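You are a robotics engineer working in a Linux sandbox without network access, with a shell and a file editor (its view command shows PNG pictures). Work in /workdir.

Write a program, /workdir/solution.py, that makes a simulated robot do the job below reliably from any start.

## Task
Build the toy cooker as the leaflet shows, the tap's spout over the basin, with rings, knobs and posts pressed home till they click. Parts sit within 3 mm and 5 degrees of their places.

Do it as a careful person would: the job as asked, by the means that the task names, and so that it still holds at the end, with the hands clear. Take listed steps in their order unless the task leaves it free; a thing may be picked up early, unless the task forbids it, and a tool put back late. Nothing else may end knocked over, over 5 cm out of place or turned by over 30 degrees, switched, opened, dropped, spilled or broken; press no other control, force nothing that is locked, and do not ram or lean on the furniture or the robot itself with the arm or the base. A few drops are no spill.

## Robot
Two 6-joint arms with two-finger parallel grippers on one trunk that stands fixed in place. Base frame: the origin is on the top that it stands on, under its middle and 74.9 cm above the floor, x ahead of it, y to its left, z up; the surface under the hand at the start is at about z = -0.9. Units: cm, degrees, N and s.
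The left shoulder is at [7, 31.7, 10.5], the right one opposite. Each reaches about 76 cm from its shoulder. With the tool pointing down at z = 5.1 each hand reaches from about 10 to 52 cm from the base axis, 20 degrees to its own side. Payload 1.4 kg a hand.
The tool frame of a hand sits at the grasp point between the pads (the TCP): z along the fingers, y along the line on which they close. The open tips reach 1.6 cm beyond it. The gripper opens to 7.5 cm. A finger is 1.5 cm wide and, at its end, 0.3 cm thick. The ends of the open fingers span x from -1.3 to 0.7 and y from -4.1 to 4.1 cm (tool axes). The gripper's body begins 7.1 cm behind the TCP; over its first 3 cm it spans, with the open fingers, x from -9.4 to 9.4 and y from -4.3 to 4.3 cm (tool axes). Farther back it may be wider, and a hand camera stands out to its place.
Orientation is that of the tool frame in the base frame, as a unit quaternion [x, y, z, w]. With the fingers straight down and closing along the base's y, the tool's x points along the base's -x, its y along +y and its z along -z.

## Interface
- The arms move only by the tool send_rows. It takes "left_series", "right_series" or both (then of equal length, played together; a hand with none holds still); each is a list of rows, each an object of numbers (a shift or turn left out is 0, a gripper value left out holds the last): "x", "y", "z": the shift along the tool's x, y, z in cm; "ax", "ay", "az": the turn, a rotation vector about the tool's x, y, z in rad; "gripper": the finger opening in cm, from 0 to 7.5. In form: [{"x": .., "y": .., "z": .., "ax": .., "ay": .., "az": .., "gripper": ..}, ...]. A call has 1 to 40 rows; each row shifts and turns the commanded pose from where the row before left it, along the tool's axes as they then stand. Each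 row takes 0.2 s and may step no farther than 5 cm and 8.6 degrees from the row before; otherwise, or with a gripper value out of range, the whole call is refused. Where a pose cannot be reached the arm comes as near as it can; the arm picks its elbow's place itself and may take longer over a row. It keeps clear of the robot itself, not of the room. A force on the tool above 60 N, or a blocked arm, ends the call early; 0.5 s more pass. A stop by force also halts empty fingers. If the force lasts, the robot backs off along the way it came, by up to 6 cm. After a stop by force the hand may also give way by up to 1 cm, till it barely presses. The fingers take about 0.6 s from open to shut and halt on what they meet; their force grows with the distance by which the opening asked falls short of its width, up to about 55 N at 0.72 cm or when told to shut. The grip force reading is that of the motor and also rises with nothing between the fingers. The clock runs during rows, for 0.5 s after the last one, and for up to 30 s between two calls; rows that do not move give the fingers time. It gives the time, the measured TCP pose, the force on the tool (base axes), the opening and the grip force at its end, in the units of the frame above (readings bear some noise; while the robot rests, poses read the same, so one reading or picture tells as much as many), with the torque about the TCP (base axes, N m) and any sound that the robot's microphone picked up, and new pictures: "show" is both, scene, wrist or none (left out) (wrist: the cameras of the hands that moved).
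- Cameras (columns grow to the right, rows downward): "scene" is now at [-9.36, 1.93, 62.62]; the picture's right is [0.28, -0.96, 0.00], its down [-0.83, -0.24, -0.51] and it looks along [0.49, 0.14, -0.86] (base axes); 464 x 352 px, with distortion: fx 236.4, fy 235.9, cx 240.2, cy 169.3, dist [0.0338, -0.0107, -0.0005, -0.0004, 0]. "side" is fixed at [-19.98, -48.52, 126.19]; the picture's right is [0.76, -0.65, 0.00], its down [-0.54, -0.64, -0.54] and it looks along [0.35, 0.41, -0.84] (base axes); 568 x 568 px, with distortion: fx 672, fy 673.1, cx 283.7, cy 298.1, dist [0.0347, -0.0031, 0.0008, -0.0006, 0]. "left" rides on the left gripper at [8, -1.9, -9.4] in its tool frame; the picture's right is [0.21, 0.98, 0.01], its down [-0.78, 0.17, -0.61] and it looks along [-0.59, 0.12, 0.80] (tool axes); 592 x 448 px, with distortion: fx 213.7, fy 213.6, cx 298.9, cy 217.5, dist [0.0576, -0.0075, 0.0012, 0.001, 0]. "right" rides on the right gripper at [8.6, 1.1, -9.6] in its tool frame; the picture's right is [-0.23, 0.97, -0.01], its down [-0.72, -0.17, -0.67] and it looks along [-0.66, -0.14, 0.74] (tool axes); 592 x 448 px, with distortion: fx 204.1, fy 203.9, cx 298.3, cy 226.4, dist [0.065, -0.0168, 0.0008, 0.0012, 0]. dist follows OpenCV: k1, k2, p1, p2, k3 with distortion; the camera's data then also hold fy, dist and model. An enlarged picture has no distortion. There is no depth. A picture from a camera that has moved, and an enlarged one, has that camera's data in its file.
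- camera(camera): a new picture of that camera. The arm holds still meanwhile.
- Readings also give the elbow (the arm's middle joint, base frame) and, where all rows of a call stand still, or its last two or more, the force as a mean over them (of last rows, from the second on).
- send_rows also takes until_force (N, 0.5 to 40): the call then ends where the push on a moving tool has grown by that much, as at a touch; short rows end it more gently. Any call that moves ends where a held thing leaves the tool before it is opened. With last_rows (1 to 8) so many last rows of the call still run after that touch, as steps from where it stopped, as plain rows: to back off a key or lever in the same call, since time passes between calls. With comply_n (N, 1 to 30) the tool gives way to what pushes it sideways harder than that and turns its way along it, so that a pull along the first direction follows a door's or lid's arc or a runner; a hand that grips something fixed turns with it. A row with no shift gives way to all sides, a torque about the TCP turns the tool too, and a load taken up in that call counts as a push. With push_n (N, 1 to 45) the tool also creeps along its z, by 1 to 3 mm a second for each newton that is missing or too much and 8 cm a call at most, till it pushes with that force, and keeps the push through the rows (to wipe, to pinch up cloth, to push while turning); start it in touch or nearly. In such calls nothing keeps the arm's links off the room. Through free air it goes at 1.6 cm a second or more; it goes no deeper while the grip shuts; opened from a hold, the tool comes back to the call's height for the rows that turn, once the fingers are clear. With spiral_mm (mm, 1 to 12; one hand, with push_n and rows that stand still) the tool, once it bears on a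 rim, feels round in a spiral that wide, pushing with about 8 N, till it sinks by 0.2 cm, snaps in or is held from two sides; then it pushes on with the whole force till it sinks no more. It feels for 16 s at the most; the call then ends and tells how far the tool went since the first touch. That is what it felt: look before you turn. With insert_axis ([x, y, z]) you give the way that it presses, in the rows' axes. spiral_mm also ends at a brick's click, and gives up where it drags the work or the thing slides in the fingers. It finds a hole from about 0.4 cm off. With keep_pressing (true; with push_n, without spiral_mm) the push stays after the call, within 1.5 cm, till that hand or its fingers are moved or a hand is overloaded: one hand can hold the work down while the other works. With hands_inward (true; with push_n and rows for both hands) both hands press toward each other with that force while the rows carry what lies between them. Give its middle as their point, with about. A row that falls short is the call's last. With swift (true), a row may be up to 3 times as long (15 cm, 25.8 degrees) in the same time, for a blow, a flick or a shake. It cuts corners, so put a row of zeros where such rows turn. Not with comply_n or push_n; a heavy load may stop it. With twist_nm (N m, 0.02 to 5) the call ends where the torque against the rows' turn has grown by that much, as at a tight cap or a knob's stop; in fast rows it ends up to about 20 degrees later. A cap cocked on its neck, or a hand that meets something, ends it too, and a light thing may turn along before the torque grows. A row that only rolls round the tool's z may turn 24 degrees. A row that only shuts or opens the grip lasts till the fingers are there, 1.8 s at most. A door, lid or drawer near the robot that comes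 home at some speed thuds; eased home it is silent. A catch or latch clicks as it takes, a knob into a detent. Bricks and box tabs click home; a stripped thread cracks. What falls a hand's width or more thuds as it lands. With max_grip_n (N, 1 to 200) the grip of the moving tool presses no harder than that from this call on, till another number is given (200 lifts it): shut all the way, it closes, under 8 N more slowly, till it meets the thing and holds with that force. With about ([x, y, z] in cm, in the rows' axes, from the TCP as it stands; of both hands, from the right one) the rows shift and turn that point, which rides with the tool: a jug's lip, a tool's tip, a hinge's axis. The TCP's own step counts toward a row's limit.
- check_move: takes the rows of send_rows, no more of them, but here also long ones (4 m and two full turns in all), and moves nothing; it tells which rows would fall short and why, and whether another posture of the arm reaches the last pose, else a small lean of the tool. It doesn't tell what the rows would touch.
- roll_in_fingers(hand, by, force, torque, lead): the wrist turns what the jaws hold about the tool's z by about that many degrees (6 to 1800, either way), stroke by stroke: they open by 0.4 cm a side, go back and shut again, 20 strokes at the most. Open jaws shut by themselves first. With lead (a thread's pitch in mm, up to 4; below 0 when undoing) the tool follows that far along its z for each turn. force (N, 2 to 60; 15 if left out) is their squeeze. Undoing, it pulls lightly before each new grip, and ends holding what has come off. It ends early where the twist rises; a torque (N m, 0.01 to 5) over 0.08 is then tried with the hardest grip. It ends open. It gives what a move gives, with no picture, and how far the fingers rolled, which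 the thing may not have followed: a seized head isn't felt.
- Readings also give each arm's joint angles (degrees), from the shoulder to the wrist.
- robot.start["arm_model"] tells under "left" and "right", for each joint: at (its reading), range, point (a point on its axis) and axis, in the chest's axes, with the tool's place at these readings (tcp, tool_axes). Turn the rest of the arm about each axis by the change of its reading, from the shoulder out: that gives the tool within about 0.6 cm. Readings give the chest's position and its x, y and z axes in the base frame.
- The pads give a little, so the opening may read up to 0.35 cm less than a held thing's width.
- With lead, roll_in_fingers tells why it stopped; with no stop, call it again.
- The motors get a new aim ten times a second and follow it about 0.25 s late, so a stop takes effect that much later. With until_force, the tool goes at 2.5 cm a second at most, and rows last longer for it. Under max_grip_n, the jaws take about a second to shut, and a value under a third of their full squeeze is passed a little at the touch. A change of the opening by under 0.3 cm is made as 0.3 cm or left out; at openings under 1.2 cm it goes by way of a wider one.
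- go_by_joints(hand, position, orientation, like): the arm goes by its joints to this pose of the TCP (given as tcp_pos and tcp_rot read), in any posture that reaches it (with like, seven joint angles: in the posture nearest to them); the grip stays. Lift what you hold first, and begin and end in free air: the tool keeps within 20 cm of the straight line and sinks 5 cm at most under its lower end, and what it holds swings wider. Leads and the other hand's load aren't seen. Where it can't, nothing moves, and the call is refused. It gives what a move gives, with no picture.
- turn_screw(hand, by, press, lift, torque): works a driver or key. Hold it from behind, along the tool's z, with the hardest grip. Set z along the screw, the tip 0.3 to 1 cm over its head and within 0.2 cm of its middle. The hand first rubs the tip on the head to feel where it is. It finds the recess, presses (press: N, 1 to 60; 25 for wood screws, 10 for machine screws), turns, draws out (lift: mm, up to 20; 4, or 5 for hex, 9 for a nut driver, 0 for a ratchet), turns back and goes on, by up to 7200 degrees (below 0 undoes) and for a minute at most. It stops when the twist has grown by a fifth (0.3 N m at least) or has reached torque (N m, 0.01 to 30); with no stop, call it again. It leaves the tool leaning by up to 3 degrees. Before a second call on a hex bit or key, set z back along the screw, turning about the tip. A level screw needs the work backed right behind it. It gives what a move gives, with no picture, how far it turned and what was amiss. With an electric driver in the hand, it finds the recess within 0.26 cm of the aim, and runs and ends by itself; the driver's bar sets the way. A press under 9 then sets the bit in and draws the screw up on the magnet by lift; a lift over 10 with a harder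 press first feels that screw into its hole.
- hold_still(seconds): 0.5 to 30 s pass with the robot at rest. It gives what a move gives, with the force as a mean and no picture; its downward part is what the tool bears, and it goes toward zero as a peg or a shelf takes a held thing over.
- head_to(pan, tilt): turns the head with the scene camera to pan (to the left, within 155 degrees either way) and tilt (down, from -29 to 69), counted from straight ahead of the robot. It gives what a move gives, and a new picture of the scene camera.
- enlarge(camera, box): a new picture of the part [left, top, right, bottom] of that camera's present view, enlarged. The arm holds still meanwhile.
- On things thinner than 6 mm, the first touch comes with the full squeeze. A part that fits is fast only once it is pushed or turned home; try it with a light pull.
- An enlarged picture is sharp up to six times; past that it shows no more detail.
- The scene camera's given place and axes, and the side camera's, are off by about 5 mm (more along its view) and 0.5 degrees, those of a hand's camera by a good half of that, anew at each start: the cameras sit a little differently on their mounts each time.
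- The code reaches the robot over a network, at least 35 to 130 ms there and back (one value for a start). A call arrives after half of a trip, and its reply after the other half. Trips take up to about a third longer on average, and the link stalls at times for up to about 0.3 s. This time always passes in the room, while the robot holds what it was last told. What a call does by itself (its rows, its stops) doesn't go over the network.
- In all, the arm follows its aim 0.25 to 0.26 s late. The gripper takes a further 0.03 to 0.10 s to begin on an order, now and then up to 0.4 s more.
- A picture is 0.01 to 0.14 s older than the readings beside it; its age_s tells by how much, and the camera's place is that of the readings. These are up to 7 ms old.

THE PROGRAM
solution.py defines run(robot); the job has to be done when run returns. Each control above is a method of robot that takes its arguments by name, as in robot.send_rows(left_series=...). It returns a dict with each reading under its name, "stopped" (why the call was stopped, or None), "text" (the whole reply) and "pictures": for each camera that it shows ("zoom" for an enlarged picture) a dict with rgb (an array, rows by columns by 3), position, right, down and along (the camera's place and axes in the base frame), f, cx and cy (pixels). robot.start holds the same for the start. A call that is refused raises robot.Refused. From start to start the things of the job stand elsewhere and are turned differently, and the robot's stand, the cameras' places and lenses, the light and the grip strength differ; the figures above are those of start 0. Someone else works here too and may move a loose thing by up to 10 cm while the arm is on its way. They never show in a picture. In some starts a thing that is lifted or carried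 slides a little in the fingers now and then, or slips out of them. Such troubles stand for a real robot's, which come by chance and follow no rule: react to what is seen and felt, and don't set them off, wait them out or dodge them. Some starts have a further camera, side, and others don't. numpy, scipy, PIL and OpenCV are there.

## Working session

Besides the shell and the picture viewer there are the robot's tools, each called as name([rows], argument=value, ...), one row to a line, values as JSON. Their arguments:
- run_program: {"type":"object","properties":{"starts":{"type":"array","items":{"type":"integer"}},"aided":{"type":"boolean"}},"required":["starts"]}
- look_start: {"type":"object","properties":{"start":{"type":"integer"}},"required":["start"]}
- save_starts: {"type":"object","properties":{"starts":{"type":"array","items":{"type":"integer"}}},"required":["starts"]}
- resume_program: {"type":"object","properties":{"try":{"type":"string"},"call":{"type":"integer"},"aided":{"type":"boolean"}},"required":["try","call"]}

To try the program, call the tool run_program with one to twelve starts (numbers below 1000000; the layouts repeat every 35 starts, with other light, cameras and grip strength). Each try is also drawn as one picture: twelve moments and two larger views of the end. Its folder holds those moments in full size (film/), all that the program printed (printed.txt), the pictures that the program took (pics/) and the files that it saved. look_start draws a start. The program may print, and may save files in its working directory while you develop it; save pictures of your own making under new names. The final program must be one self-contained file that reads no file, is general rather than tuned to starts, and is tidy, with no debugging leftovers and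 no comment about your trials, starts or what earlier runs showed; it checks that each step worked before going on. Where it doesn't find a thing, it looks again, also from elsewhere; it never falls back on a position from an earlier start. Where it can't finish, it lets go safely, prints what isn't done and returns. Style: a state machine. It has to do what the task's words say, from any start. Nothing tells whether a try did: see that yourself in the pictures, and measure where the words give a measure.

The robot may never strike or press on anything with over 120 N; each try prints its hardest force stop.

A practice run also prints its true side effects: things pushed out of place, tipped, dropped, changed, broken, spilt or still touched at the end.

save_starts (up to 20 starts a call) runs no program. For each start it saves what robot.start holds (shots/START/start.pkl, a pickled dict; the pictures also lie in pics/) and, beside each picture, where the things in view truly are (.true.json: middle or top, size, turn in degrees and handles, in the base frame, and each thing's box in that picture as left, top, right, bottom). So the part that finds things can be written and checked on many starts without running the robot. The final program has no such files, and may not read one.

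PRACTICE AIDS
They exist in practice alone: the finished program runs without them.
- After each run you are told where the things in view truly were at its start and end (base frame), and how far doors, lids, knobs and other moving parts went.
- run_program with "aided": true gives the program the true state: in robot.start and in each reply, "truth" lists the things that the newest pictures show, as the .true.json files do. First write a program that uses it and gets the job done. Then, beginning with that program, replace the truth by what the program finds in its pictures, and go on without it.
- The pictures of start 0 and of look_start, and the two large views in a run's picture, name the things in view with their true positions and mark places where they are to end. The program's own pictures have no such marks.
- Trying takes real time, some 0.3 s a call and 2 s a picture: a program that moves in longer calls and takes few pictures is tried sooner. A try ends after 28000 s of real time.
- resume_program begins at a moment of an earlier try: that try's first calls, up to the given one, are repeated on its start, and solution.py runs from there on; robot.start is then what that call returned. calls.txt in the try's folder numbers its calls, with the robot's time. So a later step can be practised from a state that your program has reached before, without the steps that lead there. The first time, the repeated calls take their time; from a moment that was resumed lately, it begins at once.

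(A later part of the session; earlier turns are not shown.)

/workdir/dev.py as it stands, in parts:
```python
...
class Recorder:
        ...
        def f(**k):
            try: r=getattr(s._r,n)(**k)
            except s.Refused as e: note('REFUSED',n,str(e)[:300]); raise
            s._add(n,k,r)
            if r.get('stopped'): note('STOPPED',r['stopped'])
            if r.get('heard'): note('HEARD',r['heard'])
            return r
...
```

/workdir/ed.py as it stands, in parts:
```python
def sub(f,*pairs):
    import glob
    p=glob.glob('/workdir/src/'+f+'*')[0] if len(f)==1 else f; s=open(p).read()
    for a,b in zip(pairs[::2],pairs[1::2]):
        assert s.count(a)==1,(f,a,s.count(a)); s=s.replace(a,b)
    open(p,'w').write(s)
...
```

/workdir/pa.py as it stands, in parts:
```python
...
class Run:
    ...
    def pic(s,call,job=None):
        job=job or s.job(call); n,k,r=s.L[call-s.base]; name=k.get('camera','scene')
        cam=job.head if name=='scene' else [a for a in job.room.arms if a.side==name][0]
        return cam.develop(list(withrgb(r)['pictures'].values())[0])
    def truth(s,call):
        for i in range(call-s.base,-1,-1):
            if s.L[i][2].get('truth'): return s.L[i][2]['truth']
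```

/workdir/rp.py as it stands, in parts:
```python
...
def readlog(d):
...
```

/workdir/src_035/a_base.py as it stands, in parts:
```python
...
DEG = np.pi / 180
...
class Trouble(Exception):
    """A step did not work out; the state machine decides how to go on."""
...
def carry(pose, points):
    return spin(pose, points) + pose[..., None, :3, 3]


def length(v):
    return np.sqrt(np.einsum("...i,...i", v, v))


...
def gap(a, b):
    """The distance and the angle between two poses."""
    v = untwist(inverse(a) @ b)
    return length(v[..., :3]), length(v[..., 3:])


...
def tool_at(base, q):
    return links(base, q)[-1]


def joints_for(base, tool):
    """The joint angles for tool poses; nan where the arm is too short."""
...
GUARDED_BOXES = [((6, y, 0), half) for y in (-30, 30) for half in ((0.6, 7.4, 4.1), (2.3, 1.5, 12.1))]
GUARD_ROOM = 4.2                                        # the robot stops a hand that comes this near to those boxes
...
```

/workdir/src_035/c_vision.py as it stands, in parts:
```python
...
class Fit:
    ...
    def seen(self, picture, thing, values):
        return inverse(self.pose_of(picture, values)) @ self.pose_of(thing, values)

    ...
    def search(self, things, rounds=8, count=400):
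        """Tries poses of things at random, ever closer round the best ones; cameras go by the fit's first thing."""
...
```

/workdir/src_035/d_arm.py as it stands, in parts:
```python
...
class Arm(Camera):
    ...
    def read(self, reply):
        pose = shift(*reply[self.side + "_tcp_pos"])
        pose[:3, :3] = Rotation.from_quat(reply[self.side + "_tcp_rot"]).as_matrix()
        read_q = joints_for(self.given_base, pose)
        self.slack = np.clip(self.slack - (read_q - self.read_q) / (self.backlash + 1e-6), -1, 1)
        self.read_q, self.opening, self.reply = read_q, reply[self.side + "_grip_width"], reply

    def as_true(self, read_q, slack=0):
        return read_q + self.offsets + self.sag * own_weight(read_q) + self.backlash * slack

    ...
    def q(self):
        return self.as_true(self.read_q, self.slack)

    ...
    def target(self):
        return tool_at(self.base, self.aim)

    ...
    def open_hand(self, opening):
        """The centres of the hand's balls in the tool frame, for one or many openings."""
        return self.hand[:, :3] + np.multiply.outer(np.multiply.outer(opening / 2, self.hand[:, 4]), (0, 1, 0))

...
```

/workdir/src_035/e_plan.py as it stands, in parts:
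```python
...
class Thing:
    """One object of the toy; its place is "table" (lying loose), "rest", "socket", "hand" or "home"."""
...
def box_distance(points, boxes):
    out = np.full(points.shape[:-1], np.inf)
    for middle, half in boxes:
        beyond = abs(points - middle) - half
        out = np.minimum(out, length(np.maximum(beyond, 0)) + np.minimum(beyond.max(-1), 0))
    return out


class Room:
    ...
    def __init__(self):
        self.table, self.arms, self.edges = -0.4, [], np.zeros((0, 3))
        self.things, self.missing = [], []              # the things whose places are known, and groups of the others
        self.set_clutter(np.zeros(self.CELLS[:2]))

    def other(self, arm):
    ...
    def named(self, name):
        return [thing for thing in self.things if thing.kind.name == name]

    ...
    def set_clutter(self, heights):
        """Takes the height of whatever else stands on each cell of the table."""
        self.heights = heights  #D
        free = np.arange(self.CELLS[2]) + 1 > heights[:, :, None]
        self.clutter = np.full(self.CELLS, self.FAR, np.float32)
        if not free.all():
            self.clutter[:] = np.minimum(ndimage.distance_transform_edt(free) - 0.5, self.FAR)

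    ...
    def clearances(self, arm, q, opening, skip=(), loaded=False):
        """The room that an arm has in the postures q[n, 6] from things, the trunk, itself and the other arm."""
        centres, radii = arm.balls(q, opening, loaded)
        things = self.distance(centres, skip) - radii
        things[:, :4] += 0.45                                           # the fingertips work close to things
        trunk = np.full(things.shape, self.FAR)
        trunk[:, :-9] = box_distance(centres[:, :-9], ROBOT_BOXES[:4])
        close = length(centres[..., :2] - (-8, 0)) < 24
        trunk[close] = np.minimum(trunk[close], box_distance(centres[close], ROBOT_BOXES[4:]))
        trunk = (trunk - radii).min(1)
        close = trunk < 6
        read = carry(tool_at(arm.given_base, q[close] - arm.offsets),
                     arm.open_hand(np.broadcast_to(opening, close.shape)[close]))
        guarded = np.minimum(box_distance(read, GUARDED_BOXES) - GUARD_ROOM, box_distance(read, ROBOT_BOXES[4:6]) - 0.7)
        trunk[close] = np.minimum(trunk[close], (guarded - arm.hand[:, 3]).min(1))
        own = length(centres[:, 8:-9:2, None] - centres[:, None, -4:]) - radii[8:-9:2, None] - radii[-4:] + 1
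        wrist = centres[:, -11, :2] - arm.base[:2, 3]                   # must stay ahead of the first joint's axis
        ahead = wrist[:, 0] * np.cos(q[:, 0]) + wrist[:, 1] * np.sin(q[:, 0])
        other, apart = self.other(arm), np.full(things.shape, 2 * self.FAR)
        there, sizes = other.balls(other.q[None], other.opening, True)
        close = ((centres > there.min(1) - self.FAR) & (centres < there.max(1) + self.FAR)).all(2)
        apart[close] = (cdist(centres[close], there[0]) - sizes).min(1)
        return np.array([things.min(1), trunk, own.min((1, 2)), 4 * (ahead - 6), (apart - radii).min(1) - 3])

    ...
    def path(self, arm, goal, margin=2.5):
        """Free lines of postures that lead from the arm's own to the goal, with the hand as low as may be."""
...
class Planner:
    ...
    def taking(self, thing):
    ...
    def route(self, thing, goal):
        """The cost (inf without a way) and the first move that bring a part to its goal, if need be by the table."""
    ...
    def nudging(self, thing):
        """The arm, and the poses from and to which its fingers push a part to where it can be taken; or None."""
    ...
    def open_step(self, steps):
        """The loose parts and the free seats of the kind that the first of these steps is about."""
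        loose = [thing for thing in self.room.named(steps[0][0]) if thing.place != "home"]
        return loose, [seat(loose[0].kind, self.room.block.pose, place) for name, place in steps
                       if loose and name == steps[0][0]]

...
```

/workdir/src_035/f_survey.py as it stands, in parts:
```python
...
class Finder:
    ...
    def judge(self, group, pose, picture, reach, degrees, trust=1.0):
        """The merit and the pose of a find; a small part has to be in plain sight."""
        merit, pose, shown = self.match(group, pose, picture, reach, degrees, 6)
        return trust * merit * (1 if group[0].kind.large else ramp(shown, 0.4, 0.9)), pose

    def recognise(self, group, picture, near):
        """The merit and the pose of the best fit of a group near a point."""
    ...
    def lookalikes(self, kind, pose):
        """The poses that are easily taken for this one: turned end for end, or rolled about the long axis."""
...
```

```bash
cd /workdir; grep -n -A7 'ROBOT_BOXES =' src/a_base.py; grep -n -A22 'def hand_balls' src/a_base.py; cat tself.py; sed -n 260,420p src/e_plan.py
```

```text
201:ROBOT_BOXES = ([((6, y, 0), (4.5, 10.5, 2.2)) for y in (-30, 30)] + [((6, y, 7), (5, 5, 7)) for y in (-30, 30)]
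202-               + [((0, 0, 0), (5, 5, 3.5)), ((0, 0, 5), (3, 3, 5)), ((-12, 0, 62), (8, 9, 8))]
203-               + [((-0.38 * (z - 8), 0, z), (3.5, 2.5, 5)) for z in (14, 24, 34, 44, 52)])
204-GUARDED_BOXES = [((6, y, 0), half) for y in (-30, 30) for half in ((0.6, 7.4, 4.1), (2.3, 1.5, 12.1))]
205-GUARD_ROOM = 4.2                                        # the robot stops a hand that comes this near to those boxes
206-MAST_BALLS = np.array([(-0.38 * (z - 8), 0, z, 2.6) for z in range(8, 50, 2)])
176:def hand_balls(camera):
177-    """Balls (x, y, z, radius, jaw) in the tool frame that cover the shut gripper and its camera."""
178-    balls = []
179-    for z, back, thick in ((1.45, -0.8, 0.3), (0.8, -1.4, 0.56), (0, -2.2, 0.85), (-1.1, -3.2, 1.25),
180-                           (-2.4, -4.4, 1.7), (-3.9, -5.9, 2.2), (-5.9, -9.7, 2.5)):
181-        r = thick / 2
182-        for x in np.linspace(0.7 - r, back + r, 2 + int(-back / 2.5)):
183-            balls += [(x, jaw * r, z, r, jaw) for jaw in (-1, 1)]
184-    balls += [(x, y, -7.9, 1.7, 0) for x in (-8.4, -5.7, -3, -0.4) for y in (-3.3, -1.1, 1.1, 3.3)]
185-    balls += [(-4.4, 0, z, 3.6, 0) for z in (-11, -15)]
186-    balls += [(camera[0] + 0.6, camera[1], camera[2] - 1.0, 1.9, 0)]
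187-    balls += [(x, camera[1] * x / 8, -11.7, 1.3, 0) for x in (0.5, 3, 5.5)]
188-    return np.array(balls)
189-
190-
191-def hand_hulls(opening):
192-    """The corners of convex bodies in the tool frame that cover the fingers and their rail, with a little to spare."""
193-    finger = np.array([(1, -0.15, 1.9), (1, 0.5, 1.9), (-1.3, -0.15, 1.9), (-1.3, 0.5, 1.9), (1, -0.15, -7),
194-                       (1, 2.9, -7), (1, 2.9, -4.5), (-9.6, -0.15, -7), (-9.6, 2.9, -7), (-9.6, -0.15, -5.5)])
195-    return [(finger + (0, opening / 2, 0)) * (1, jaw, 1) for jaw in (-1, 1)] + [(-4.3, 0, -8) + CUBE * (5.3, 4.7, 2)]
196-
197-
198-LINK_BALLS = {3: np.array([(7.4, 0, 0, 4.3), (7.4, 0, 6, 4.5)]),
from fd import *
import re
rows=[]
for d in sorted(sum([glob.glob('/workdir/runs/%s*'%a) for a in sys.argv[1:]],[])):
    R=Run(d); job=R.job(len(R.L)-1+R.base); last=-9
    for c,(n,k,r) in enumerate(R.L):
        if n!='send_rows': continue
        for a in job.room.arms: a.read(r); a.load=None
        a=job.room.arms['right_series' in k]; m=re.search(r'\(row \d+: ([^;]*);',r['text']); o=job.room.other(a)
        a.base=a.given_base; C,rad=a.balls(a.read_q[None],a.opening); C=C[0]; n0=len(a.hand)
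        hand=slice(n0-22,n0); fing=slice(0,n0-22); O,orad=o.balls(o.read_q[None],o.opening)
        v=[(box_distance(C[s],ROBOT_BOXES[b])-rad[s]).min() for s,b in ((fing,slice(0,2)),(fing,slice(2,4)),(hand,slice(0,4)),(slice(None),slice(4,99)))]
        v+=[(length(C[:n0,None]-C[-4:])-rad[:n0,None]-rad[-4:]).min(),(length(C[:n0,None]-C[-9:-4])-rad[:n0,None]-rad[-9:-4]).min(),(length(C[:,None]-O[0])-rad[:,None]-orad).min()]
        dd=length(C[:,:2])-rad; i=dd.argmin(); v+=[dd[i]]; P=C[i].round()
        if not m and dd[i]<7 and c-last>3 and c%4==0: print("  ok",d[-2:],c,a.side,"%.1f"%dd[i],P,rad[i])
        if m and c-last>3 and "meet" in m.group(1): print(d[-11:],c,a.side,np.array(v).round(1),P,rad[i],C[n0-4].round())
        if m: last=c
        elif c-last>3: rows.append(v)
print('plate col hand mast upper fore other'); print(np.sort(rows,0)[[0,10,40]])
        low = shift(z=kind.drop * (spot.place == "home")) @ tools
        opening = np.broadcast_to(jaw_room(kind, grasps, taking), tools.shape[:2])
        for arm in self.room.arms:
            cost = np.where(arm.fits(kind) & (tools[..., 2, 2] < 0.1), 0.0, np.inf)
            for stage in (shift(z=spot.lift + 0.5) @ tools, low, low @ shift(z=-4), shift(z=spot.lift / 2) @ low):
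                left = np.isfinite(cost)
                cost[left] = np.maximum(cost[left], self.posture_costs(arm, stage[left], opening[left], [thing]))
            if kind.clicks and spot.place == "home":
                cost += 2 * weakness(arm, tools, spot.pose[:3, 3])
            cost += RANDOM.uniform(0, min(sum(thing.shunned.values()), 3), (len(twins), 1))
            costs.append(cost.min(0))
            poses.append(twins[cost.argmin(0)])
        return Table(spot, np.array(costs), np.array(poses))

    def best_move(self, thing, source, target):
        costs = source.costs + target.costs[:, thing.kind.settles] + thing.kind.costs
        for (arm, grasp), count in thing.shunned.items():
            costs[self.room.arms.index(arm), grasp] += 1.5 * count
        arm, grasp = np.unravel_index(costs.argmin(), costs.shape)
        return costs[arm, grasp], Move(self.room.arms[arm], grasp, source.poses[arm, grasp],
                                       target.spot._replace(pose=target.poses[arm, thing.kind.settles[grasp]]))

    def has_room(self, thing, poses, margin, keep_off=()):
        """Whether a part that lay on the table at each of these poses would have that margin all round."""
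        points = carry(poses, thing.kind.balls[:, :3])[:, :, None] + margin * halo(UP, 8)
        points[..., 2] = self.room.table + 1.5
        space = np.minimum(self.room.distance(points, [thing]), box_distance(points, ROBOT_BOXES))
        for other in keep_off:
            space = np.minimum(space, box_distance(carry(inverse(other.pose), points), other.kind.boxes) - 2)
        return (np.minimum(space, self.room.inset(points) - 3) > 1.45).all((1, 2))

    def table_spots(self, thing, count, keep_off=()):
        """Ways to put a part down on that many free places of the table that lie well within reach."""
        room, kind = self.room, thing.kind
        stands = kind.stands([lie for lie in kind.lies if lie[2, :3] @ thing.pose[2, :3] > 0.9 or lie[2, 2] > 0.9
                              or kind.round or (kind.name, thing.place) == ("tap", "hand")], 30)
        points, spots = grid(np.arange(11, 56, 3), np.arange(-57, 66, 3), [room.table]), []
        reach = np.array([length(points[:, :2] - base[:2]) for base in ARM_BASES.values()])
        costs = (abs(reach - 32).max(0) / 12 + ramp(reach.min(0), 26, 16) * 4 + length(points - thing.middle) / 25
                 - room.distance(points + (0, 0, 7), [thing]))
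        for i in np.argsort(costs):
            if stands and count and np.isfinite(costs[i]):
                poses = shift(*points[i]) @ np.array(stands)
                poses = poses[self.has_room(thing, poses, 2.0, keep_off)]
                if len(poses):
                    costs[length(points - points[i]) < 11], count = np.inf, count - 1
                    spots += [Spot(pose, "table", 2.0) for pose in poses]
        return spots

    def taking(self, thing):
        if thing.place == "hand":
            costs = np.full((2, len(thing.kind.grasps)), np.inf)
            for arm, row in zip(self.room.arms, costs):
                if arm.load is thing:
                    row[arm.grasp] = 0
            return Table(None, costs, np.tile(thing.pose, costs.shape + (1, 1)))
        return self.table(thing, Spot(thing.pose, thing.place, self.room.lift_for(thing)), True)

    def turned_seats(self, thing):
        """Halts of the tap in its hole with the spout turned the wrong way."""
        goal = seat(thing.kind, self.room.block.pose, TAP_STEP[1])
        return [self.table(thing, Spot(pose, "socket", goal.lift), False)
                for pose in goal.pose @ turn(Z, np.array([90, 180, 270]) * DEG)
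                if thing.kind.name == "tap" and max(gap(pose, thing.pose)) > 0.7]

    def onward(self, thing, goal):
        """The goal and the halts on the block, each with the cost from there on."""
        ways = [(0, self.table(thing, goal, False))]
        for halt in 2 * self.turned_seats(thing):
            ways.append((3 + self.best_way(thing, halt, ways)[0], halt))
        return ways

    def relays(self, thing, ways, count=6):
        """Halts on the table, each with the cost from there on by one of these ways."""
        halts = [self.table(thing, spot, True) for spot in self.table_spots(thing, count)]
        risk = 8 if thing.kind.name == "post" else 3                    # a post on its end topples easily
        return [(risk + self.best_way(thing, halt, ways)[0], halt) for halt in halts]

    def best_way(self, thing, source, ways):
        moves = [(more, *self.best_move(thing, source, target)) for more, target in ways]
        return cheapest((more + cost, move) for more, cost, move in moves)

    def route(self, thing, goal):
        """The cost (inf without a way) and the first move that bring a part to its goal, if need be by the table."""
        start, ways = self.taking(thing), self.onward(thing, goal)
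        at_hand = thing.place in ("table", "rest") and np.isfinite(start.costs).any()
        for too_dear, count in (7, 6), (30, 20):
            if self.best_way(thing, start, ways)[0] > too_dear and at_hand:
                ways += self.relays(thing, ways, count)
        return self.best_way(thing, start, ways)

    def way_aside(self, thing, keep_off):
        """The cost and the move that put a part down clear of other things."""
        ways = [(3, self.table(thing, spot, True)) for spot in self.table_spots(thing, 5, keep_off)]
        ways += [(0, halt) for halt in self.turned_seats(thing) if thing.place == "socket"]
        return self.best_way(thing, self.taking(thing), ways)

    def nudging(self, thing):
        """The arm, and the poses from and to which its fingers push a part to where it can be taken; or None."""
        room, found, balls = self.room, [], thing.kind.balls
        swings, tilts = grid(np.arange(0, 360, 15), (0, 15, 30, 42, -15, -30)).T * DEG
        hands = shift(z=0.3 + 0.7 * abs(np.sin(tilts))) @ fingertips(swings, tilts)
        for way in spin(turn(Z, np.arange(0, 360, 20) * DEG), np.array([[1.0, 0, 0]]))[:, 0]:
            poses = shift(*np.outer(way, (2, 4, 6, 8))) @ thing.pose
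            there, behind = carry(poses, balls[:, :3]) + (0, 0, 1), ((thing.corners - thing.middle) @ way).min() - 1.5
            if (room.distance(there, [thing]) < balls[:, 3]).any() or room.inset(there).min() < 4:
                continue
            first, last = (shift(*thing.middle[:2] + s * way[:2], room.table) @ hands for s in (behind, behind + 10))
            freed = self.table(thing, Spot(poses[-2], "table", 2.0), True).costs
            for arm in room.arms:
                costs = np.max([self.posture_costs(arm, tools, NUDGE_OPENING, skip) for tools, skip in (
                    (shift(z=4) @ first, []), (first, []), ((first + last) / 2, [thing]), (last, [thing]))], 0)
                costs += 2 * abs(hands[:, :3, 0] @ (way[1], -way[0], 0)) + 40 / (np.isfinite(freed).sum() + 1e-9)
                found.append((costs.min(), (arm, first[costs.argmin()], last[costs.argmin()])))
        return cheapest(push for push in found if push[0] < 99)[1]

    def pressing(self, thing, arm_at_hand):
        """The arm and the pose in which shut fingers best touch a part's top, a wide one at its high side; or None."""
        x, _, z = thing.kind.corners.max(0)
        slope = thing.pose[2, :2] * (1, thing.kind.round)
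        out = 0.87 * x * (x > 2 and (length(slope) * x > 0.12 or thing.kind.name == "basin"))
        asides = (0, 30, -30, 55, -55) if out and thing.kind.round else (0,)
        swings, tilts, asides = grid(np.arange(0, 360, 15), np.arange(0, 51, 10), asides).T * DEG
        tops = thing.pose @ turn(Z, np.arctan2(slope[1], slope[0]) + asides) @ shift(out, 0, z)
        tools = shift(*tops[:, :3, 3].T) @ fingertips(swings, tilts) @ shift(-0.6 * (tilts > 0))
        found = []
        for arm in self.room.arms:
            costs = np.maximum(*[self.posture_costs(arm, shift(z=z) @ tools, 0.0, [thing]) for z in (2, -0.5)])
            costs += 2 * tilts + 2 * abs(asides) + 3 * (arm is not arm_at_hand)
            costs += 12 * thing.kind.clicks * weakness(arm, tools, thing.middle)
            found.append((costs.min(), (arm, tools[costs.argmin()])))
        return cheapest(found)[1]

    def gripping(self, thing):
        """The move with the grasp in which a part can be pressed hardest where it stands; or None."""
        table = self.table(thing, Spot(thing.pose, "home", 0), True)
        for arm, costs, poses in zip(self.room.arms, table.costs, table.poses):
            costs += 6 * weakness(arm, poses @ thing.kind.grasps, thing.middle)
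        return self.best_way(thing, table, [(0, table)])[1]

    def lookouts(self, arm, points, reach, count):
        """Postures well clear of everything, the places of the hand's camera in them, and which points it sees."""
        q = RANDOM.uniform(*arm.limits(6 * DEG), (count, 6))
        toward = points[RANDOM.integers(len(points), size=count)] - ARM_BASES[arm.side]
        q[:, 0] = np.arctan2(toward[:, 1], toward[:, 0]) + RANDOM.uniform(-0.9, 0.9, count)
        q[:, 1:3] = RANDOM.uniform((-25 * DEG, 45 * DEG), (65 * DEG, 150 * DEG), (count, 2))
        q[:, 4] *= 0.6
        tools = tool_at(arm.base, q)
        lowest = 22 if any(len(group) > 1 for group in self.room.missing) else 9        # posts may stand anywhere
        q = q[(tools[:, 2, 2] < -0.35) & (tools[:, 2, 3] > lowest) & (abs(q[:, 0]) < 110 * DEG)]
        eyes = tool_at(arm.base, q) @ arm.mount
        there, away = carry(inverse(eyes), points), eyes[:, None, :3, 3] - points
        seen = (arm.lens.holds(arm.lens.project(there), 15) & (there[..., 1] < 0.15 * there[..., 2])
                & (length(away) < reach) & (away[..., 2] > 0.38 * length(away)))
        keep = np.argsort(-seen.sum(1))[:1500]
        keep = keep[self.room.clearance(arm, q[keep], WIDEST) > 6]
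        q, eyes, seen = q[keep], eyes[keep, :3, 3], seen[keep]
        rows, columns = seen.nonzero()
        seen[rows, columns] = ~self.room.concealed(points[columns], eyes[rows])
        return q, eyes, seen
```

```bash
cd /workdir && ./py <<'E'
from pa import *
import re,collections
R=Run('035_start216')
print(R.L[454][2]['text'][:900])
job=R.job(453); a=job.room.arms[1]
for c in (453,454,487,490,516,519):
    r=R.L[c][2]; a.read(r); P=carry(tool_at(a.given_base,a.read_q),a.open_hand(a.opening)); d=box_distance(P,GUARDED_BOXES)-a.hand[:,3]; i=d.argmin()
    print(c,r['right_tcp_pos'],r['right_joint angles'],'guard %.2f'%d[i],P[i].round(1),a.hand[i],job.room.clearances(a,a.q[None],a.opening).ravel(), 'meet' in r['text'])
cnt=collections.Counter(); ev=[]
for d in sorted(glob.glob('/workdir/runs/0[23]*')):
    try: L=readlog(d)
    except Exception: continue
    for c,(n,k,r) in enumerate(L):
        if n!='send_rows': continue
        m=re.search(r'\(row (\d+): ([^;]*); short by ([\d.]+) cm and ([\d.]+)',r['text'])
        if m:
            rows=list(k.get('left_series') or k.get('right_series')); i=int(m[1]); rest=np.sum([[x.get(q,0) for q in 'xyz'] for x in rows[i:]] or [[0,0,0]],0)
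            ev.append((os.path.basename(d),c,m[2][:22],i,len(rows),m[3],m[4],round(float(length(rest)),2)))
print(len(ev))
for e in ev:
    if e[0]>='025' and e[0]!='035_start216': print(*e)
E
```

```text
time: 841.2
left_tcp_pos: [26.99, 30.39, 61.31]
left_tcp_rot: [0.007, 0.322, 0.034, 0.946]
left_contact_force: [0.2, -0.5, 0.6]
left_moment: [-0.02, -0.01, 0.0]
left_grip_width: 5.59
left_finger_force: 0.0
left_joint angles: [0.5, -45.2, 0.0, 110.1, -27.3, 90.8, -4.4]
left_elbow: [-10.71, 30.13, 29.12]
right_tcp_pos: [17.37, -35.97, 4.93]
right_tcp_rot: [-0.279, 0.959, -0.033, 0.04]
right_contact_force: [-1.1, -0.2, 0.6]
right_moment: [0.0, 0.01, 0.01]
right_grip_width: 7.51
right_finger_force: 0.0
right_joint angles: [-12.2, -31.8, 0.0, 144.3, 61.6, 91.1, -44.7]
right_elbow: [-5.59, -27.51, 32.9]
right hand out of reach, approached as far as the arm can: row 2 (row 2: the arm would meet the robot's body; short by 0.3 cm and 0.0 degrees)
right joints allow a turn about the tool's z of: [10.0, 0.0]
chest position: [0.01, 0.01, 10.51]
chest axes: [[1.0, 0.0, 0.0], [0.0, 1.0, 0.0], [0.0, 0.
453 [17.35, -35.99, 5.02] [-12.4, -31.7, 0.0, 144.1, 61.9, 91.1, -44.9] guard 5.04 [ 14.6 -31.2  10.5] [-0.55  1.25 -5.9   1.25  1.  ] [ 2.76  0.62  3.76 27.19 16.  ] False
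454 [17.37, -35.97, 4.93] [-12.2, -31.8, 0.0, 144.3, 61.6, 91.1, -44.7] guard 5.06 [ 14.6 -31.2  10.4] [-0.55  1.25 -5.9   1.25  1.  ] [ 2.68  0.64  3.76 27.26 16.  ] True
487 [17.33, -35.98, 5.11] [-12.4, -31.8, 0.0, 143.9, 62.1, 91.0, -45.0] guard 5.02 [ 14.6 -31.2  10.6] [-0.55  1.25 -5.9   1.25  1.  ] [ 2.87  0.61  3.74 27.26 16.  ] True
490 [17.33, -35.98, 5.11] [-12.4, -31.8, 0.0, 143.9, 62.1, 91.0, -45.0] guard 5.02 [ 14.6 -31.2  10.6] [-0.55  1.25 -5.9   1.25  1.  ] [ 2.87  0.61  3.74 27.26 16.  ] True
516 [17.4, -35.92, 5.05] [-11.9, -31.7, 0.0, 144.1, 61.9, 91.2, -44.7] guard 5.07 [ 14.6 -31.2  10.5] [-0.55  1.25 -5.9   1.25  1.  ] [ 2.8   0.66  3.75 27.36 16.  ] True
519 [17.4, -35.92, 5.05] [-11.9, -31.7, 0.0, 144.1, 61.9, 91.2, -44.7] guard 5.07 [ 14.6 -31.2  10.5] [-0.55  1.25 -5.9   1.25  1.  ] [ 2.8   0.66  3.75 27.36 16.  ] True
24
033_start170 142 the arm would meet the 4 6 0.4 1.0 0.32
035_start214 1034 the arm would meet the 4 9 0.3 1.0 1.22
```

```bash
cd /workdir && ./py <<'E'
from ed import *
sub('d','''        short = re.search(r"short by ([\\d.]+) cm and ([\\d.]+)", self.reply["text"])
        if short and float(short[1]) + float(short[2]) / 10 > 0.55:
            raise Trouble(f"the {self.side} arm has fallen short of its aim")
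''','''        short = re.search(r"row (\\d+): ([^;]*); short by ([\\d.]+) cm and ([\\d.]+)", self.reply["text"])
        if short:                                       # the commanded pose stays where the arm could get to
            row, lack, weights = int(short[1]), float(short[3]) + float(short[4]) / 10, (1, 0.1 / DEG)
            undone = min(lack / (np.dot(gap(*poses[row - 1:row + 1]), weights) + 1e-6), 1)
            self.command = commands[row] + undone * (commands[row - 1] - commands[row])
            if lack + np.dot(gap(poses[row], poses[-1]), weights) > 1:
                self.aim, self.lead = self.as_true(self.command), np.zeros(6)
                self.room.guard += 0.7 * ("body" in short[2])
                raise Trouble(f"the {self.side} arm has fallen short of its aim")
''')
sub('e','''        self.set_clutter(np.zeros(self.CELLS[:2]))
''','''        self.guard = GUARD_ROOM                         # grows when the robot stops a hand farther off than that
        self.set_clutter(np.zeros(self.CELLS[:2]))
''','GUARDED_BOXES) - GUARD_ROOM','GUARDED_BOXES) - self.guard')
E
./py <<'E'
from pa import *
R=Run('035_start216')
for g in (4.2,4.9,5.6,6.3):
    job=R.job(449); job.room.guard=g
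    t=[x for x in job.room.named('ring') if x.place=='table'][0]
    loose,goals=job.planner.open_step(job.steps)
    T=job.planner.taking(t); c,m=job.planner.route(t,goals[0])
    print(g,t.middle,T.costs[1].round(1),c,m and (m.grasp,m.target.place,joints_for(m.arm.base,m.source@t.kind.grasps[m.grasp])/DEG), bool(job.planner.nudging(t)) if not m else '')
E
sed -n 150,200p src/b_parts.py
```

```text
4.2 [ 15.56 -35.08   0.43] [3.2 inf inf inf inf inf inf inf inf 3.1 3.9 inf inf inf inf inf inf inf inf inf inf inf inf] 4.2082417021052665 (np.int64(0), 'home', array([-13.  , -29.82, 151.14,  59.24,   0.21, -43.  ])) 
4.9 [ 15.56 -35.08   0.43] [inf inf inf inf inf inf inf inf inf 3.6 3.9 inf inf inf inf inf inf inf inf inf inf inf inf] 9.22838073019462 (np.int64(9), 'home', array([-47.05,   9.79, 133.64,  66.51,   6.31,  11.33])) 
5.6 [ 15.56 -35.08   0.43] [inf inf inf inf inf inf inf inf inf inf 3.9 inf inf inf inf inf inf inf inf inf inf inf inf] 11.566763350636023 (np.int64(10), 'home', array([-30.12,  17.96, 128.38,  70.27,  -0.04,  -0.12])) 
6.3 [ 15.56 -35.08   0.43] [inf inf inf inf inf inf inf inf inf inf inf inf inf inf inf inf inf inf inf inf inf inf inf] inf None False


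UPRIGHT, ON_ITS_SIDE, UPSIDE_DOWN = np.eye(4), turn(Y, np.pi / 2), turn(Y, np.pi)


def make_block(scale):
    d, kind = BLOCK, Kind("block", "wood", scale)
    kind.cuboid(-d["body"], 0, d["long"], d["wide"], 0.8)
    kind.circle(0, 0, -d["high"], 1, 4)                 # where its feet meet the table
    for name, (x, y, _) in STEPS:
        if name == "basin":
            kind.circle(x, y, 0, d["basin"], 32)
        elif name == "tap":
            kind.rectangle(x, y, 0, d["tap"], d["tap"], 0.29)
        elif name == "post":
            kind.rectangle(x, y, 0, d["post_long"], d["post_wide"], 0.35)
        elif name == "ring" or "knob" in name:
            radius, high = (0.7, 0.95) if name == "ring" else (0.5, 1.25)
            kind.circle(x, y, high, radius - CHAMFER, 8)
            kind.tube((x, y, 0), (x, y, high - CHAMFER), radius, 3)
            kind.bulk(x, y, 0, high - CHAMFER, 2 * radius, 2 * radius, 8)
    x, y, _ = BASIN_STEP[1]
    for toward, wall, cost in ((0, d["long"] / 2 - x, 0), (-90, d["wide"] / 2 + y, 1.5)):
        width = wall - 0.8 * d["basin"]                 # one finger in the basin's hole, the other outside
        for swing, tilt in grid((toward + 90, toward - 90), (0, 12, 24, 36, -12)):
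            tips = np.array([x, y, -1.5]) + carry(turn(Z, toward * DEG), np.array([[wall - width / 2, 0, 0]]))[0]
            tips += (0.022 * tilt - 0.6) * turn(Z, swing * DEG)[:3, 0]
            kind.grasp(tips, swing, tilt, 0, width, cost + (tilt / 25) ** 2)
    return kind.finish(UPRIGHT)


def add_round_grasps(kind, low, high, radius):
    for tilt in (0, 8, 16, 24, 32, 40, 46, -10, -20, -30, -36):
        tip = low + (0.3 + 0.7 * abs(np.sin(tilt * DEG))) / kind.scale
        kind.grasp((0, 0, tip), 0, tilt, 0, 2 * radius, (tilt / 25) ** 2)
    for tilt in (45, 90, 180, -35, -90, -125):                          # these roll it over, a quarter turn at a time
        kind.grasp((0, 0, high / 2), 0, tilt, 0.3, 2 * radius, 3, skew=turn(Y, 10 * DEG) if tilt % 90 else None)


def make_basin(scale):
    d, kind = BASIN, Kind("basin", "metal", scale, 24, BASIN["sunk"], 0.4, squeeze=20)
    kind.cylinder(d["foot"], d["sunk"], d["body"], 4)
    kind.tube((0, 0, d["sunk"]), (0, 0, d["high"]), d["rim"], 3)
    kind.bulk(0, 0, d["sunk"], d["high"] - 0.05, 2 * d["rim"], 2 * d["rim"], 12)
    kind.circle(0, 0, 0, d["body"] - d["foot"], 12)
    for z, radius in ((d["foot"], d["body"]), (d["sunk"], d["rim"]), (d["high"] - 0.04, d["rim"] - 0.04),
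                      (d["high"], d["inner"])):
        kind.circle(0, 0, z, radius, 36)
    add_round_grasps(kind, d["sunk"] - 0.3, d["high"], d["rim"])
    return kind.finish(UPRIGHT, UPSIDE_DOWN)
```

```bash
cd /workdir && grep -n -A26 '^def joints_for' src/a_base.py; ./py <<'E'
from pa import *
R=Run('035_start215')
job=R.job(1110); a=job.room.arms[0]; print(a.aim/DEG,a.target)
print([(c,R.L[c][0]) for c in range(985,1012) if R.L[c][2].get('pictures')])
print([(c,R.L[c][0],R.L[c][1].get('camera')) for c in range(1080,1108) if R.L[c][2].get('pictures')])
for c in (996,1005,1086,1107): print(c,[(t['name'],t.get('middle'),t.get('size'),t.get('turn')) for t in R.truth(c) if 'post' in t['name']])
E
./mc 3 400 035_start215:962,996,1005,1010,1086,1107
```

```text
141:def joints_for(base, tool):
142-    """The joint angles for tool poses; nan where the arm is too short."""
143-    wrist = inverse(base) @ tool @ inverse(WRIST_TO_TOOL)
144-    place = wrist[..., :3, 3]
145-    swing = np.arctan2(place[..., 1], place[..., 0])
146-    axes = turn(Z, -swing) @ wrist
147-    pitch = np.arctan2(-axes[..., 2, 0], axes[..., 0, 0])
148-    out = np.hypot(place[..., 0], place[..., 1]) - SHOULDER_OUT - WRIST_LINK * np.cos(pitch)
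149-    up = place[..., 2] + WRIST_LINK * np.sin(pitch)
150-    forearm = np.hypot(*FOREARM)
151-    cosine = (out ** 2 + up ** 2 - UPPER_ARM ** 2 - forearm ** 2) / (2 * UPPER_ARM * forearm)
152-    bend = np.arccos(np.where(abs(cosine) <= 1, cosine, np.nan))
153-    shoulder = np.arctan2(out, up) - np.arctan2(forearm * np.sin(bend), UPPER_ARM + forearm * cosine)
154-    elbow = bend + np.arctan2(FOREARM[1], FOREARM[0])
155-    nod = (pitch - shoulder - elbow + 1.5 * np.pi) % (2 * np.pi) - np.pi
156-    return np.stack([swing, shoulder, elbow, nod, np.arcsin(np.clip(axes[..., 1, 0], -1, 1)),
157-                     np.arctan2(-axes[..., 1, 2], axes[..., 1, 1])], -1)
158-
159-
160-def joint_torques(frames, point, force):
161-    """What a force (N) at a point does about each joint (N m)."""
162-    return np.stack([(np.cross(point - f[..., :3, 3], force) * f[..., :3, axis]).sum(-1) / 100
163-                     for f, axis in zip(frames, JOINT_AXES)], -1)
164-
165-
166-def own_weight(q):
167-    """The torques of the arm's weight about its joints."""
[-60.07  40.58  29.39  78.84 -28.26  37.23] [[  0.21   0.96  -0.17  25.67]
 [  0.73  -0.27  -0.63 -15.22]
 [ -0.65   0.01  -0.76  23.02]
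 [  0.     0.     0.     1.  ]]
[(991, 'head_to'), (992, 'enlarge'), (993, 'head_to'), (994, 'head_to'), (995, 'head_to'), (996, 'enlarge'), (997, 'enlarge'), (998, 'enlarge'), (999, 'enlarge'), (1000, 'enlarge'), (1001, 'enlarge'), (1004, 'enlarge'), (1005, 'enlarge'), (1009, 'enlarge'), (1010, 'enlarge')]
[(1084, 'camera', 'left'), (1085, 'enlarge', 'left'), (1086, 'enlarge', 'scene'), (1105, 'camera', 'left'), (1106, 'enlarge', 'left'), (1107, 'enlarge', 'scene')]
996 [('grooved post', None, [2.2, 1.7, 13.3], None), ('grooved post', None, [2.2, 1.7, 13.3], None)]
1005 [('grooved post', None, [2.2, 1.7, 13.3], None), ('grooved post', None, [2.2, 1.7, 13.3], None)]
1086 [('grooved post', None, [2.2, 1.7, 13.3], None), ('grooved post', None, [2.2, 1.7, 13.3], None)]
1107 [('grooved post', None, [2.2, 1.7, 13.3], None), ('grooved post', None, [2.2, 1.7, 13.3], None)]
```

View /workdir/v/a.png

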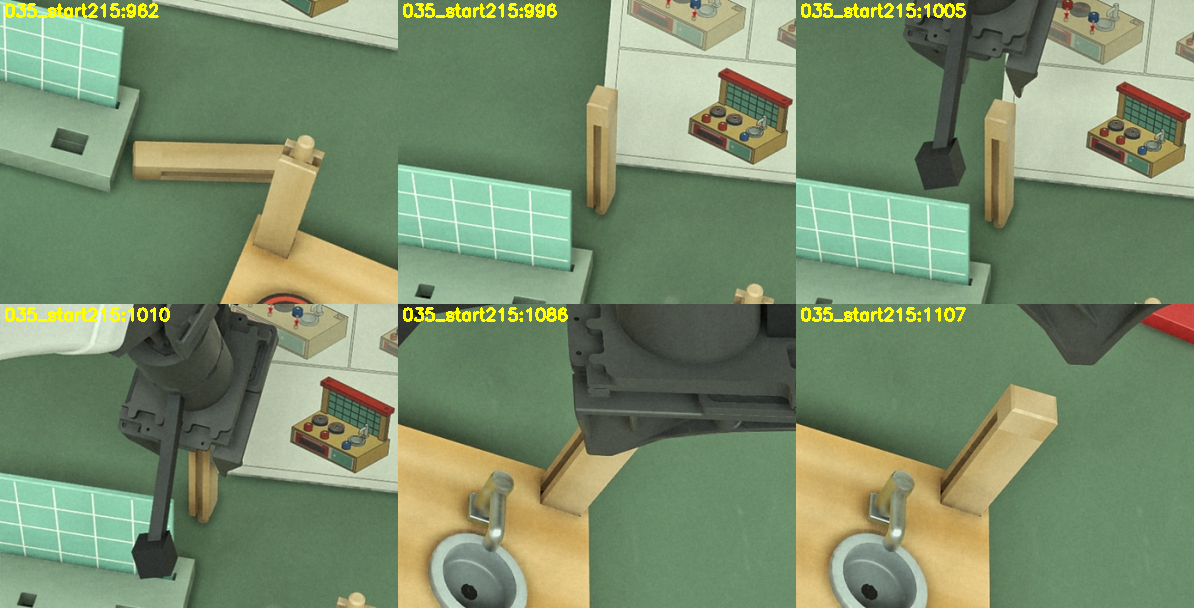

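```bash
cd /workdir && grep -n -A24 '^def make_post' src/b_parts.py; grep -n '^POST' src/b_parts.py; sed -n '/^class Play/,$p' src/c_vision.py; for s in 210 211 220 221; do echo "=== $s"; n=$(grep -n 'DROP post' runs/035_start$s/notes.txt | tail -1 | cut -d: -f1); tail -n +$n runs/035_start$s/notes.txt | grep 'DROP\|FOUND\|CHOSE\|locate\|TROUBLE' | sed 's/  */ /g; s/\[ /[/g' | cut -c1-100 | head -8; done
```

```text
262:def make_post(scale):
263-    d, kind = POST, Kind("post", "wood", scale, 2, POST["sunk"], clicks=True)
264-    kind.cuboid(CHAMFER, d["shoulder"], d["long"], d["wide"], 0.35)
265-    kind.rectangle(0, 0, 0, d["long"] - 2 * CHAMFER, d["wide"] - 2 * CHAMFER, 0.5)
266-    for x, y in grid((-d["long"] / 2, d["long"] / 2), (-d["groove"] / 2, d["groove"] / 2)):
267-        kind.line((x, y, d["sunk"]), (x, y, d["shoulder"]), 20)
268-        kind.line((x, y, d["sunk"]), (x, 0, d["sunk"]), 3)
269-    kind.cylinder(d["shoulder"], d["high"] - CHAMFER, d["pin"], 3)
270-    kind.circle(0, 0, d["high"], d["pin"] - CHAMFER, 10)
271-    tilts = 0, 10, 18, 25, 32, 40, 48, 56, 66, 74, 82, 125, -20, -35, -45, -60, -90
272-    for swing, tilt, z in grid((0, 90), tilts, (11.3, 9.3, 7)):
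273-        kind.grasp((0, 0, z), swing, tilt, 1.3 if abs(tilt) < 42 else 0.4, d["long"] if swing else d["wide"],
274-                   min((tilt / 35) ** 2, 5.5) + swing / 120 + (0.4 if z > 11 else 0))
275-    return kind.finish(turn(X, np.pi / 2), ON_ITS_SIDE, UPRIGHT)
276-
277-
278-def make_board(scale):
279-    d, kind = BOARD, Kind("board", "teal", scale, 2, POST["shoulder"] - POST["sunk"], 1.5)
280-    kind.headroom = (POST["high"] - POST["shoulder"]) * scale + 0.7      # it has to pass between the posts' pins
281-    kind.cuboid(0, d["high"] - d["bevel"] / 2, d["long"] - d["bevel"], d["thick"] - d["bevel"], 0.55)
282-    for x, tilt, deep in grid(np.arange(-4, 5) * 2.4, (20, 27, 34, 41, 48, 55, 62, -25, -35, -45), (1.0, 2.0, 3.0)):
283-        kind.grasp((x, 0, d["high"] - deep), 0, tilt, 1.2, d["thick"], (tilt / 45) ** 2 + (x / 6) ** 2 + 0.6 / deep,
284-                   skew=turn(X, 3.5 * DEG) if abs(x) < 5 and 30 < tilt < 50 else None)
285-    return kind.finish(turn(X, np.pi / 2))
286-
12:POST = dict(long=2.4, wide=1.8, shoulder=12.7, high=14.3, pin=0.5, groove=0.665, sunk=2.2)
class Play:
    """How things or cameras may be off together: the spreads of shifts along, and turns about, a frame's axes."""

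    def __init__(self, members, frame, shifts, degrees):
        self.members, self.frame = members, frame
        self.spreads = np.r_[np.broadcast_to(shifts, 3), np.broadcast_to(degrees, 3) * DEG]


class Fit:
    """Moves things and cameras within their plays till the things' outlines lie on the edges in the pictures."""

    def __init__(self, pictures, things, plays, others=()):
        self.pictures, self.things, self.plays = pictures, things, plays
        self.others = things + [thing for thing in others if thing not in things]
        self.start = {member: member.pose for member in pictures + things + sum((p.members for p in plays), [])}
        self.free = np.concatenate([play.spreads for play in plays]) > 0
        self.values = np.zeros(len(self.free))          # in units of the spreads
        self.knowledge, self.matches, self.ends = None, {}, {}

    def pose_of(self, member, values):
        pose = self.start[member]
        for i, play in list(enumerate(self.plays))[::-1]:
            if member in play.members:
                pose = play.frame @ twist(values[..., 6 * i:6 * i + 6] * play.spreads) @ inverse(play.frame) @ pose
        return np.broadcast_to(pose, values.shape[:-1] + (4, 4))

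    def seen(self, picture, thing, values):
        return inverse(self.pose_of(picture, values)) @ self.pose_of(thing, values)

    def adopt(self, values):
        self.values = values
        for member in self.start:
            member.pose = np.array(self.pose_of(member, values))

    def undo(self):
        """Puts everything back, and gives the values that it had been fitted to."""
        values = self.values
        self.adopt(0 * values)
        return values

    def sights(self, things, most):
        """For each picture and thing: the outline's points in view, their normals, and which run across the thing."""
        for picture, thing in itertools.product(self.pictures, things):
            seen = inverse(picture.pose) @ thing.pose
            points, directions = thing.kind.outline(inverse(seen)[:3, 3])
            there = carry(seen, points)
            pixels = picture.project(there)
            along = picture.project(carry(seen, points + 0.01 * directions)) - pixels
            keep = np.flatnonzero(picture.holds(pixels) & (there[:, 2] > 2)
                                  & (length(along) * there[:, 2] > 0.002 * picture.focal[0]))
            keep = keep[~picture.behind_robot(there[keep])]
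            for other in self.others:
                view = inverse(other.pose) @ picture.pose
                if length(other.middle - thing.middle) < other.kind.radius + thing.kind.radius + 15:
                    keep = keep[~hidden(carry(view, there[keep]), view[:3, 3], other.kind.solids)]
            keep = keep[::len(keep) // most + 1]
            if len(keep) > 3:
                across = abs(directions[keep, thing.kind.lengthwise]) < 0.7
                yield picture, thing, points[keep], unit(along[keep, ::-1] * (1, -1)), across

    def search(self, things, rounds=8, count=400):
        """Tries poses of things at random, ever closer round the best ones; cameras go by the fit's first thing."""
        leaders = things + self.pictures * (self.things[0] in things)
        moved = np.repeat([play.members[0] in leaders for play in self.plays], 6)
        spread, mean = np.diag(1.0 * (self.free & moved)), self.values
        for i in range(rounds):
            self.adopt(mean)
            trials = mean + RANDOM.normal(size=(count * (2 if i == 0 else 1), len(mean))) @ spread
            scores = -(trials ** 2).sum(1) / 2
            sights = list(self.sights(things, 130))
            for picture, thing, points, normals, _ in sights:
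                seen = self.seen(picture, thing, trials)
                pixels = picture.project(carry(seen, points))
                scatter = np.median(length(pixels[:40] - pixels[:40].mean(0)))
                across = np.ptp(np.median(pixels[:40], 0), axis=0).max()
                level = int(np.clip(np.log2(min(scatter / 2.5, across / 14) + 1e-3), 0, 3))
                edges = picture.edges(level)
                ways = np.round(np.arctan2(normals[:, 1], normals[:, 0]) * 8 / np.pi).astype(int) % 8
                columns, rows = (pixels / 2 ** level + 1.5).clip(0, np.add(edges.shape[:0:-1], -1)).astype(int).T
                match = edges[ways[:, None], rows, columns].mean(0)
                match += 0.5 * colour_match(picture, thing.kind, seen)
                scores += 90 * match * min(len(points) / 40, 1) / len(sights) ** 0.5
            best = trials[np.argsort(-scores)[:count // 16]]
            weights = np.linspace(1, 0.1, len(best))
            mean = weights @ best / weights.sum()
            variances, axes = np.linalg.eigh(0.85 * np.cov(best.T) + 0.15 * spread.T @ spread)
            spread = (axes * np.sqrt(variances.clip(0))).T
        self.adopt(mean)
        return self

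    def polish(self, reach=0.25, rounds=6):
        """Draws each outline to the edges that lie within reach (cm) of it."""
        nudges = np.vstack([0 * self.values, 1e-3 * np.eye(len(self.values))])
        for i in range(rounds):
            if i % 3 == 0:
                sights = list(self.sights(self.things, 400))
            rows, misses, weights, owners = [np.zeros((0, len(self.values)))], [[]], [[]], []
            for picture, thing, points, normals, _ in sights:
                there = carry(self.seen(picture, thing, self.values + nudges), points)
                pixels, per_cm = picture.project(there), picture.focal[0] / there[0, :, 2]
                offsets, clear = picture.seek(pixels[0], normals, np.clip(reach * 0.7 ** i * per_cm, 2, 14))
                noise = np.hypot(0.6, 0.025 * per_cm)
                rows.append(((pixels[1:] - pixels[0]) * normals).sum(-1).T * 1e3 / noise[:, None])
                misses.append(offsets / noise)
                weights.append(clear)
                owners += [thing] * len(points)
            rows, misses, weights = np.vstack(rows), np.concatenate(misses), np.concatenate(weights)
            step = 0 * self.values
            for slack in np.array([3, 2, 1.3, 1]) * max(2 * 0.7 ** i, 0.8):
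                trust = weights / (1 + ((misses - rows @ step) / slack) ** 2) ** 2
                self.knowledge = 0.4 * rows.T @ (trust[:, None] * rows)
                pull = 0.4 * rows.T @ (trust * misses) - self.values
                step = np.linalg.solve(self.knowledge + np.eye(len(step)), pull)
            self.adopt(self.values + step)
        met = weights * np.exp(-(misses - rows @ step) ** 2 / 2)
        across = np.concatenate([np.zeros(0, bool)] + [sight[-1] for sight in sights])
        for thing in self.things:
            own = np.array([owner is thing for owner in owners], bool)
            self.matches[thing], self.ends[thing] = met[own], met[own & across]
        return self

    def quality(self, thing):
        """The share of a thing's outline in view that lies on edges; small where little shows or its ends are off."""
        share = self.matches[thing].sum() / (len(self.matches[thing]) + 8)
        ends = (self.ends[thing].sum() + 3 * share) / (len(self.ends[thing]) + 3)
        return min(share, 2 * ends) / thing.kind.contrast

    def shows(self, thing):
        """Whether enough of a thing is in view to tell anything about it."""
        return len(self.matches[thing]) >= 30

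    def colour(self, thing):
        return max(colour_match(picture, thing.kind, inverse(picture.pose) @ thing.pose) for picture in self.pictures)

    def merit(self, thing):
        """The quality; for the tap, whose outline fits many things, less amid its own colour or at another thing."""
        if thing.kind.name != "tap" or thing.place == "socket":
            return self.quality(thing)
        picture = self.pictures[0]
        rings = np.sqrt(np.linspace(0.01, 2, 40))[:, None, None] * halo(picture.pose[:3, 3] - thing.middle, 70)
        pixels = picture.pixels(thing.middle + thing.kind.radius * rings.reshape(-1, 3))
        pale = lookup(picture.colour("grey") * np.pad(~picture.covered(self.others[1:], 0.5), 1), pixels)
        own = pale @ lookup(np.pad(picture.covered([thing], 0.1), 1), pixels) / (pale.sum() + 1)
        apart = all(box_distance(carry(inverse(other.pose) @ thing.pose, thing.kind.skin), other.kind.boxes).min() > 0.3
                    for other in self.others[1:])
        return self.quality(thing) * (0.7 * ramp(own, 0.25, 0.6) + 0.3 * ramp(own, 0.78, 0.95)) * (0.65, 1)[apart]
=== 210
[768 369] DROP post 5 19 [34.64 64.22 14.4 ]
[771 369] TROUBLE the post has slipped out of the fingers
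[790 372] FOUND post [26.88 64.55 0.17] 0.75 [-0. 1. 0.] table
[792 379] CHOSE post 11.5 left 83 home tilt 82
[797 379] locate post q 0.80 c 0.97 [-0.24 -0.1 0.05 -0. -0. -0.01] ['0.80']
[802 379] locate post q 0.80 c 0.98 [0.06 0.05 -0. -0. -0. -0.07] ['0.80']
[1040 390] TROUBLE the post does not go in
[1068 395] CHOSE post 14.3 left 83 home tilt 82
=== 211
[662 591] DROP post 4 10 [56.58 37.57 23.65]
[665 591] TROUBLE the post has slipped out of the fingers
[708 601] FOUND post [52.03 36.85 0.83] 0.85 [-1. 0. -0.] table
[712 606] CHOSE post 11.7 left 27 home tilt 74
[717 606] locate post q 0.74 c 0.62 [-0.11 -0.12 -0.05 0.04 -0.02 -0.21] ['0.74', '0.60']
[723 607] locate post q 0.79 c 0.92 [0.08 -0.08 -0.11 -0.01 0. -0.07] ['0.78', '0.79']
[787 610] TROUBLE the post lay out of reach
[799 613] FOUND post [52.1 36.95 0.83] 0.63 [-1. 0. -0.] table
=== 220
[629 386] DROP post 6 11 [50.26 43.93 20.65]
[632 386] TROUBLE the post has slipped out of the fingers
[672 397] FOUND post [43.34 15.8 0.64] 0.77 [-1. 0. 0.] table
[674 397] CHOSE post 1.5 left 58 home tilt 18
[680 398] locate post q 0.84 c 1.00 [-0.02 -0.22 -0.02 0.03 -0.19 -0.04] ['0.74', '0.84']
[686 399] locate post q 0.74 c 0.99 [0.05 0.14 -0.01 0.05 -0.11 0.21] ['0.72', '0.74']
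[817 424] FOUND post [39.93 3.06 0.32] 0.64 [-0. 1. 0.] table
[821 424] TROUBLE the post lay out of reach
=== 221
[762 166] DROP post2 14 27 [17.56 31.17 12.91]
[765 166] TROUBLE the post has slipped out of the fingers
[835 182] FOUND post [26.73 11.58 0.67] 0.79 [-1. -0. 0.] table
[839 183] TROUBLE the post lay out of reach
[856 189] FOUND post [37.3 31.2 0.65] 0.81 [-1. -0. 0.] table
[858 190] TROUBLE the post lay out of reach
[863 191] FOUND post [37.17 30.98 0.65] 0.82 [-1. -0. -0.] table
[864 192] TROUBLE the post lay out of reach
```

```bash
cd /workdir && cat > tpost.py <<'E'
from pa import *
import re
for d in sorted(glob.glob('/workdir/runs/03[45]*')):
    txt=open(d+'/notes.txt').read()
    ms=list(re.finditer(r'\[(\d+) \d+\]\s+look post \[\s*([-\d.]+)\s+([-\d.]+)\s*\] ([\d.]+)',txt)); ms=[m for m in ms if float(m[4])>0.5][:7]
    if not ms: continue
    R=Run(d); seen=[]
    for m in ms:
        c=int(m[1]); job=R.job(c); near=np.array([float(m[2]),float(m[3]),0])
        gs=[g for g in job.room.missing if g[0].kind.name=='post']
        if not gs or any(length(near-s)<3 for s in seen): continue
        seen.append(near); g=gs[0]; g[0].fallen=True; g[0].place='table'; pic=R.pic(c,job)
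        for t in job.room.things: t.fallen=False
        merit,pose=job.finder.recognise(g,pic,near)
        if pose is None: continue
        out=[]
        for p in [pose]+job.finder.lookalikes(g[0].kind,pose):
            me,p2=job.finder.judge(g,p,pic,0.25,3); f=job.finder.fit; t=f.things[0]
            out.append('%s%.2f/%.2f(%d)'%('+' if p2[:3,2]@pose[:3,2]>0 else '-',me,f.ends[t].mean() if len(f.ends[t]) else 0,len(f.ends[t])))
        mid=Thing(g[0].kind,pose).middle
        tr=[t for t in R.truth(c) if 'post' in t['name']]; key=[k for k in tr[0] if 'mid' in k or 'pos' in k][0] if tr else None
        dist=min([length(np.array(t[key])-mid) for t in tr],default=99)
        print(d[-12:],c,R.L[c][1]['camera'],'%.2f'%merit,'off %.1f'%dist,*out,flush=True)
E
timeout 560 ./py < tpost.py
```

```text
Traceback (most recent call last):
  File "<stdin>", line 21, in <module>
IndexError: list index out of range
```

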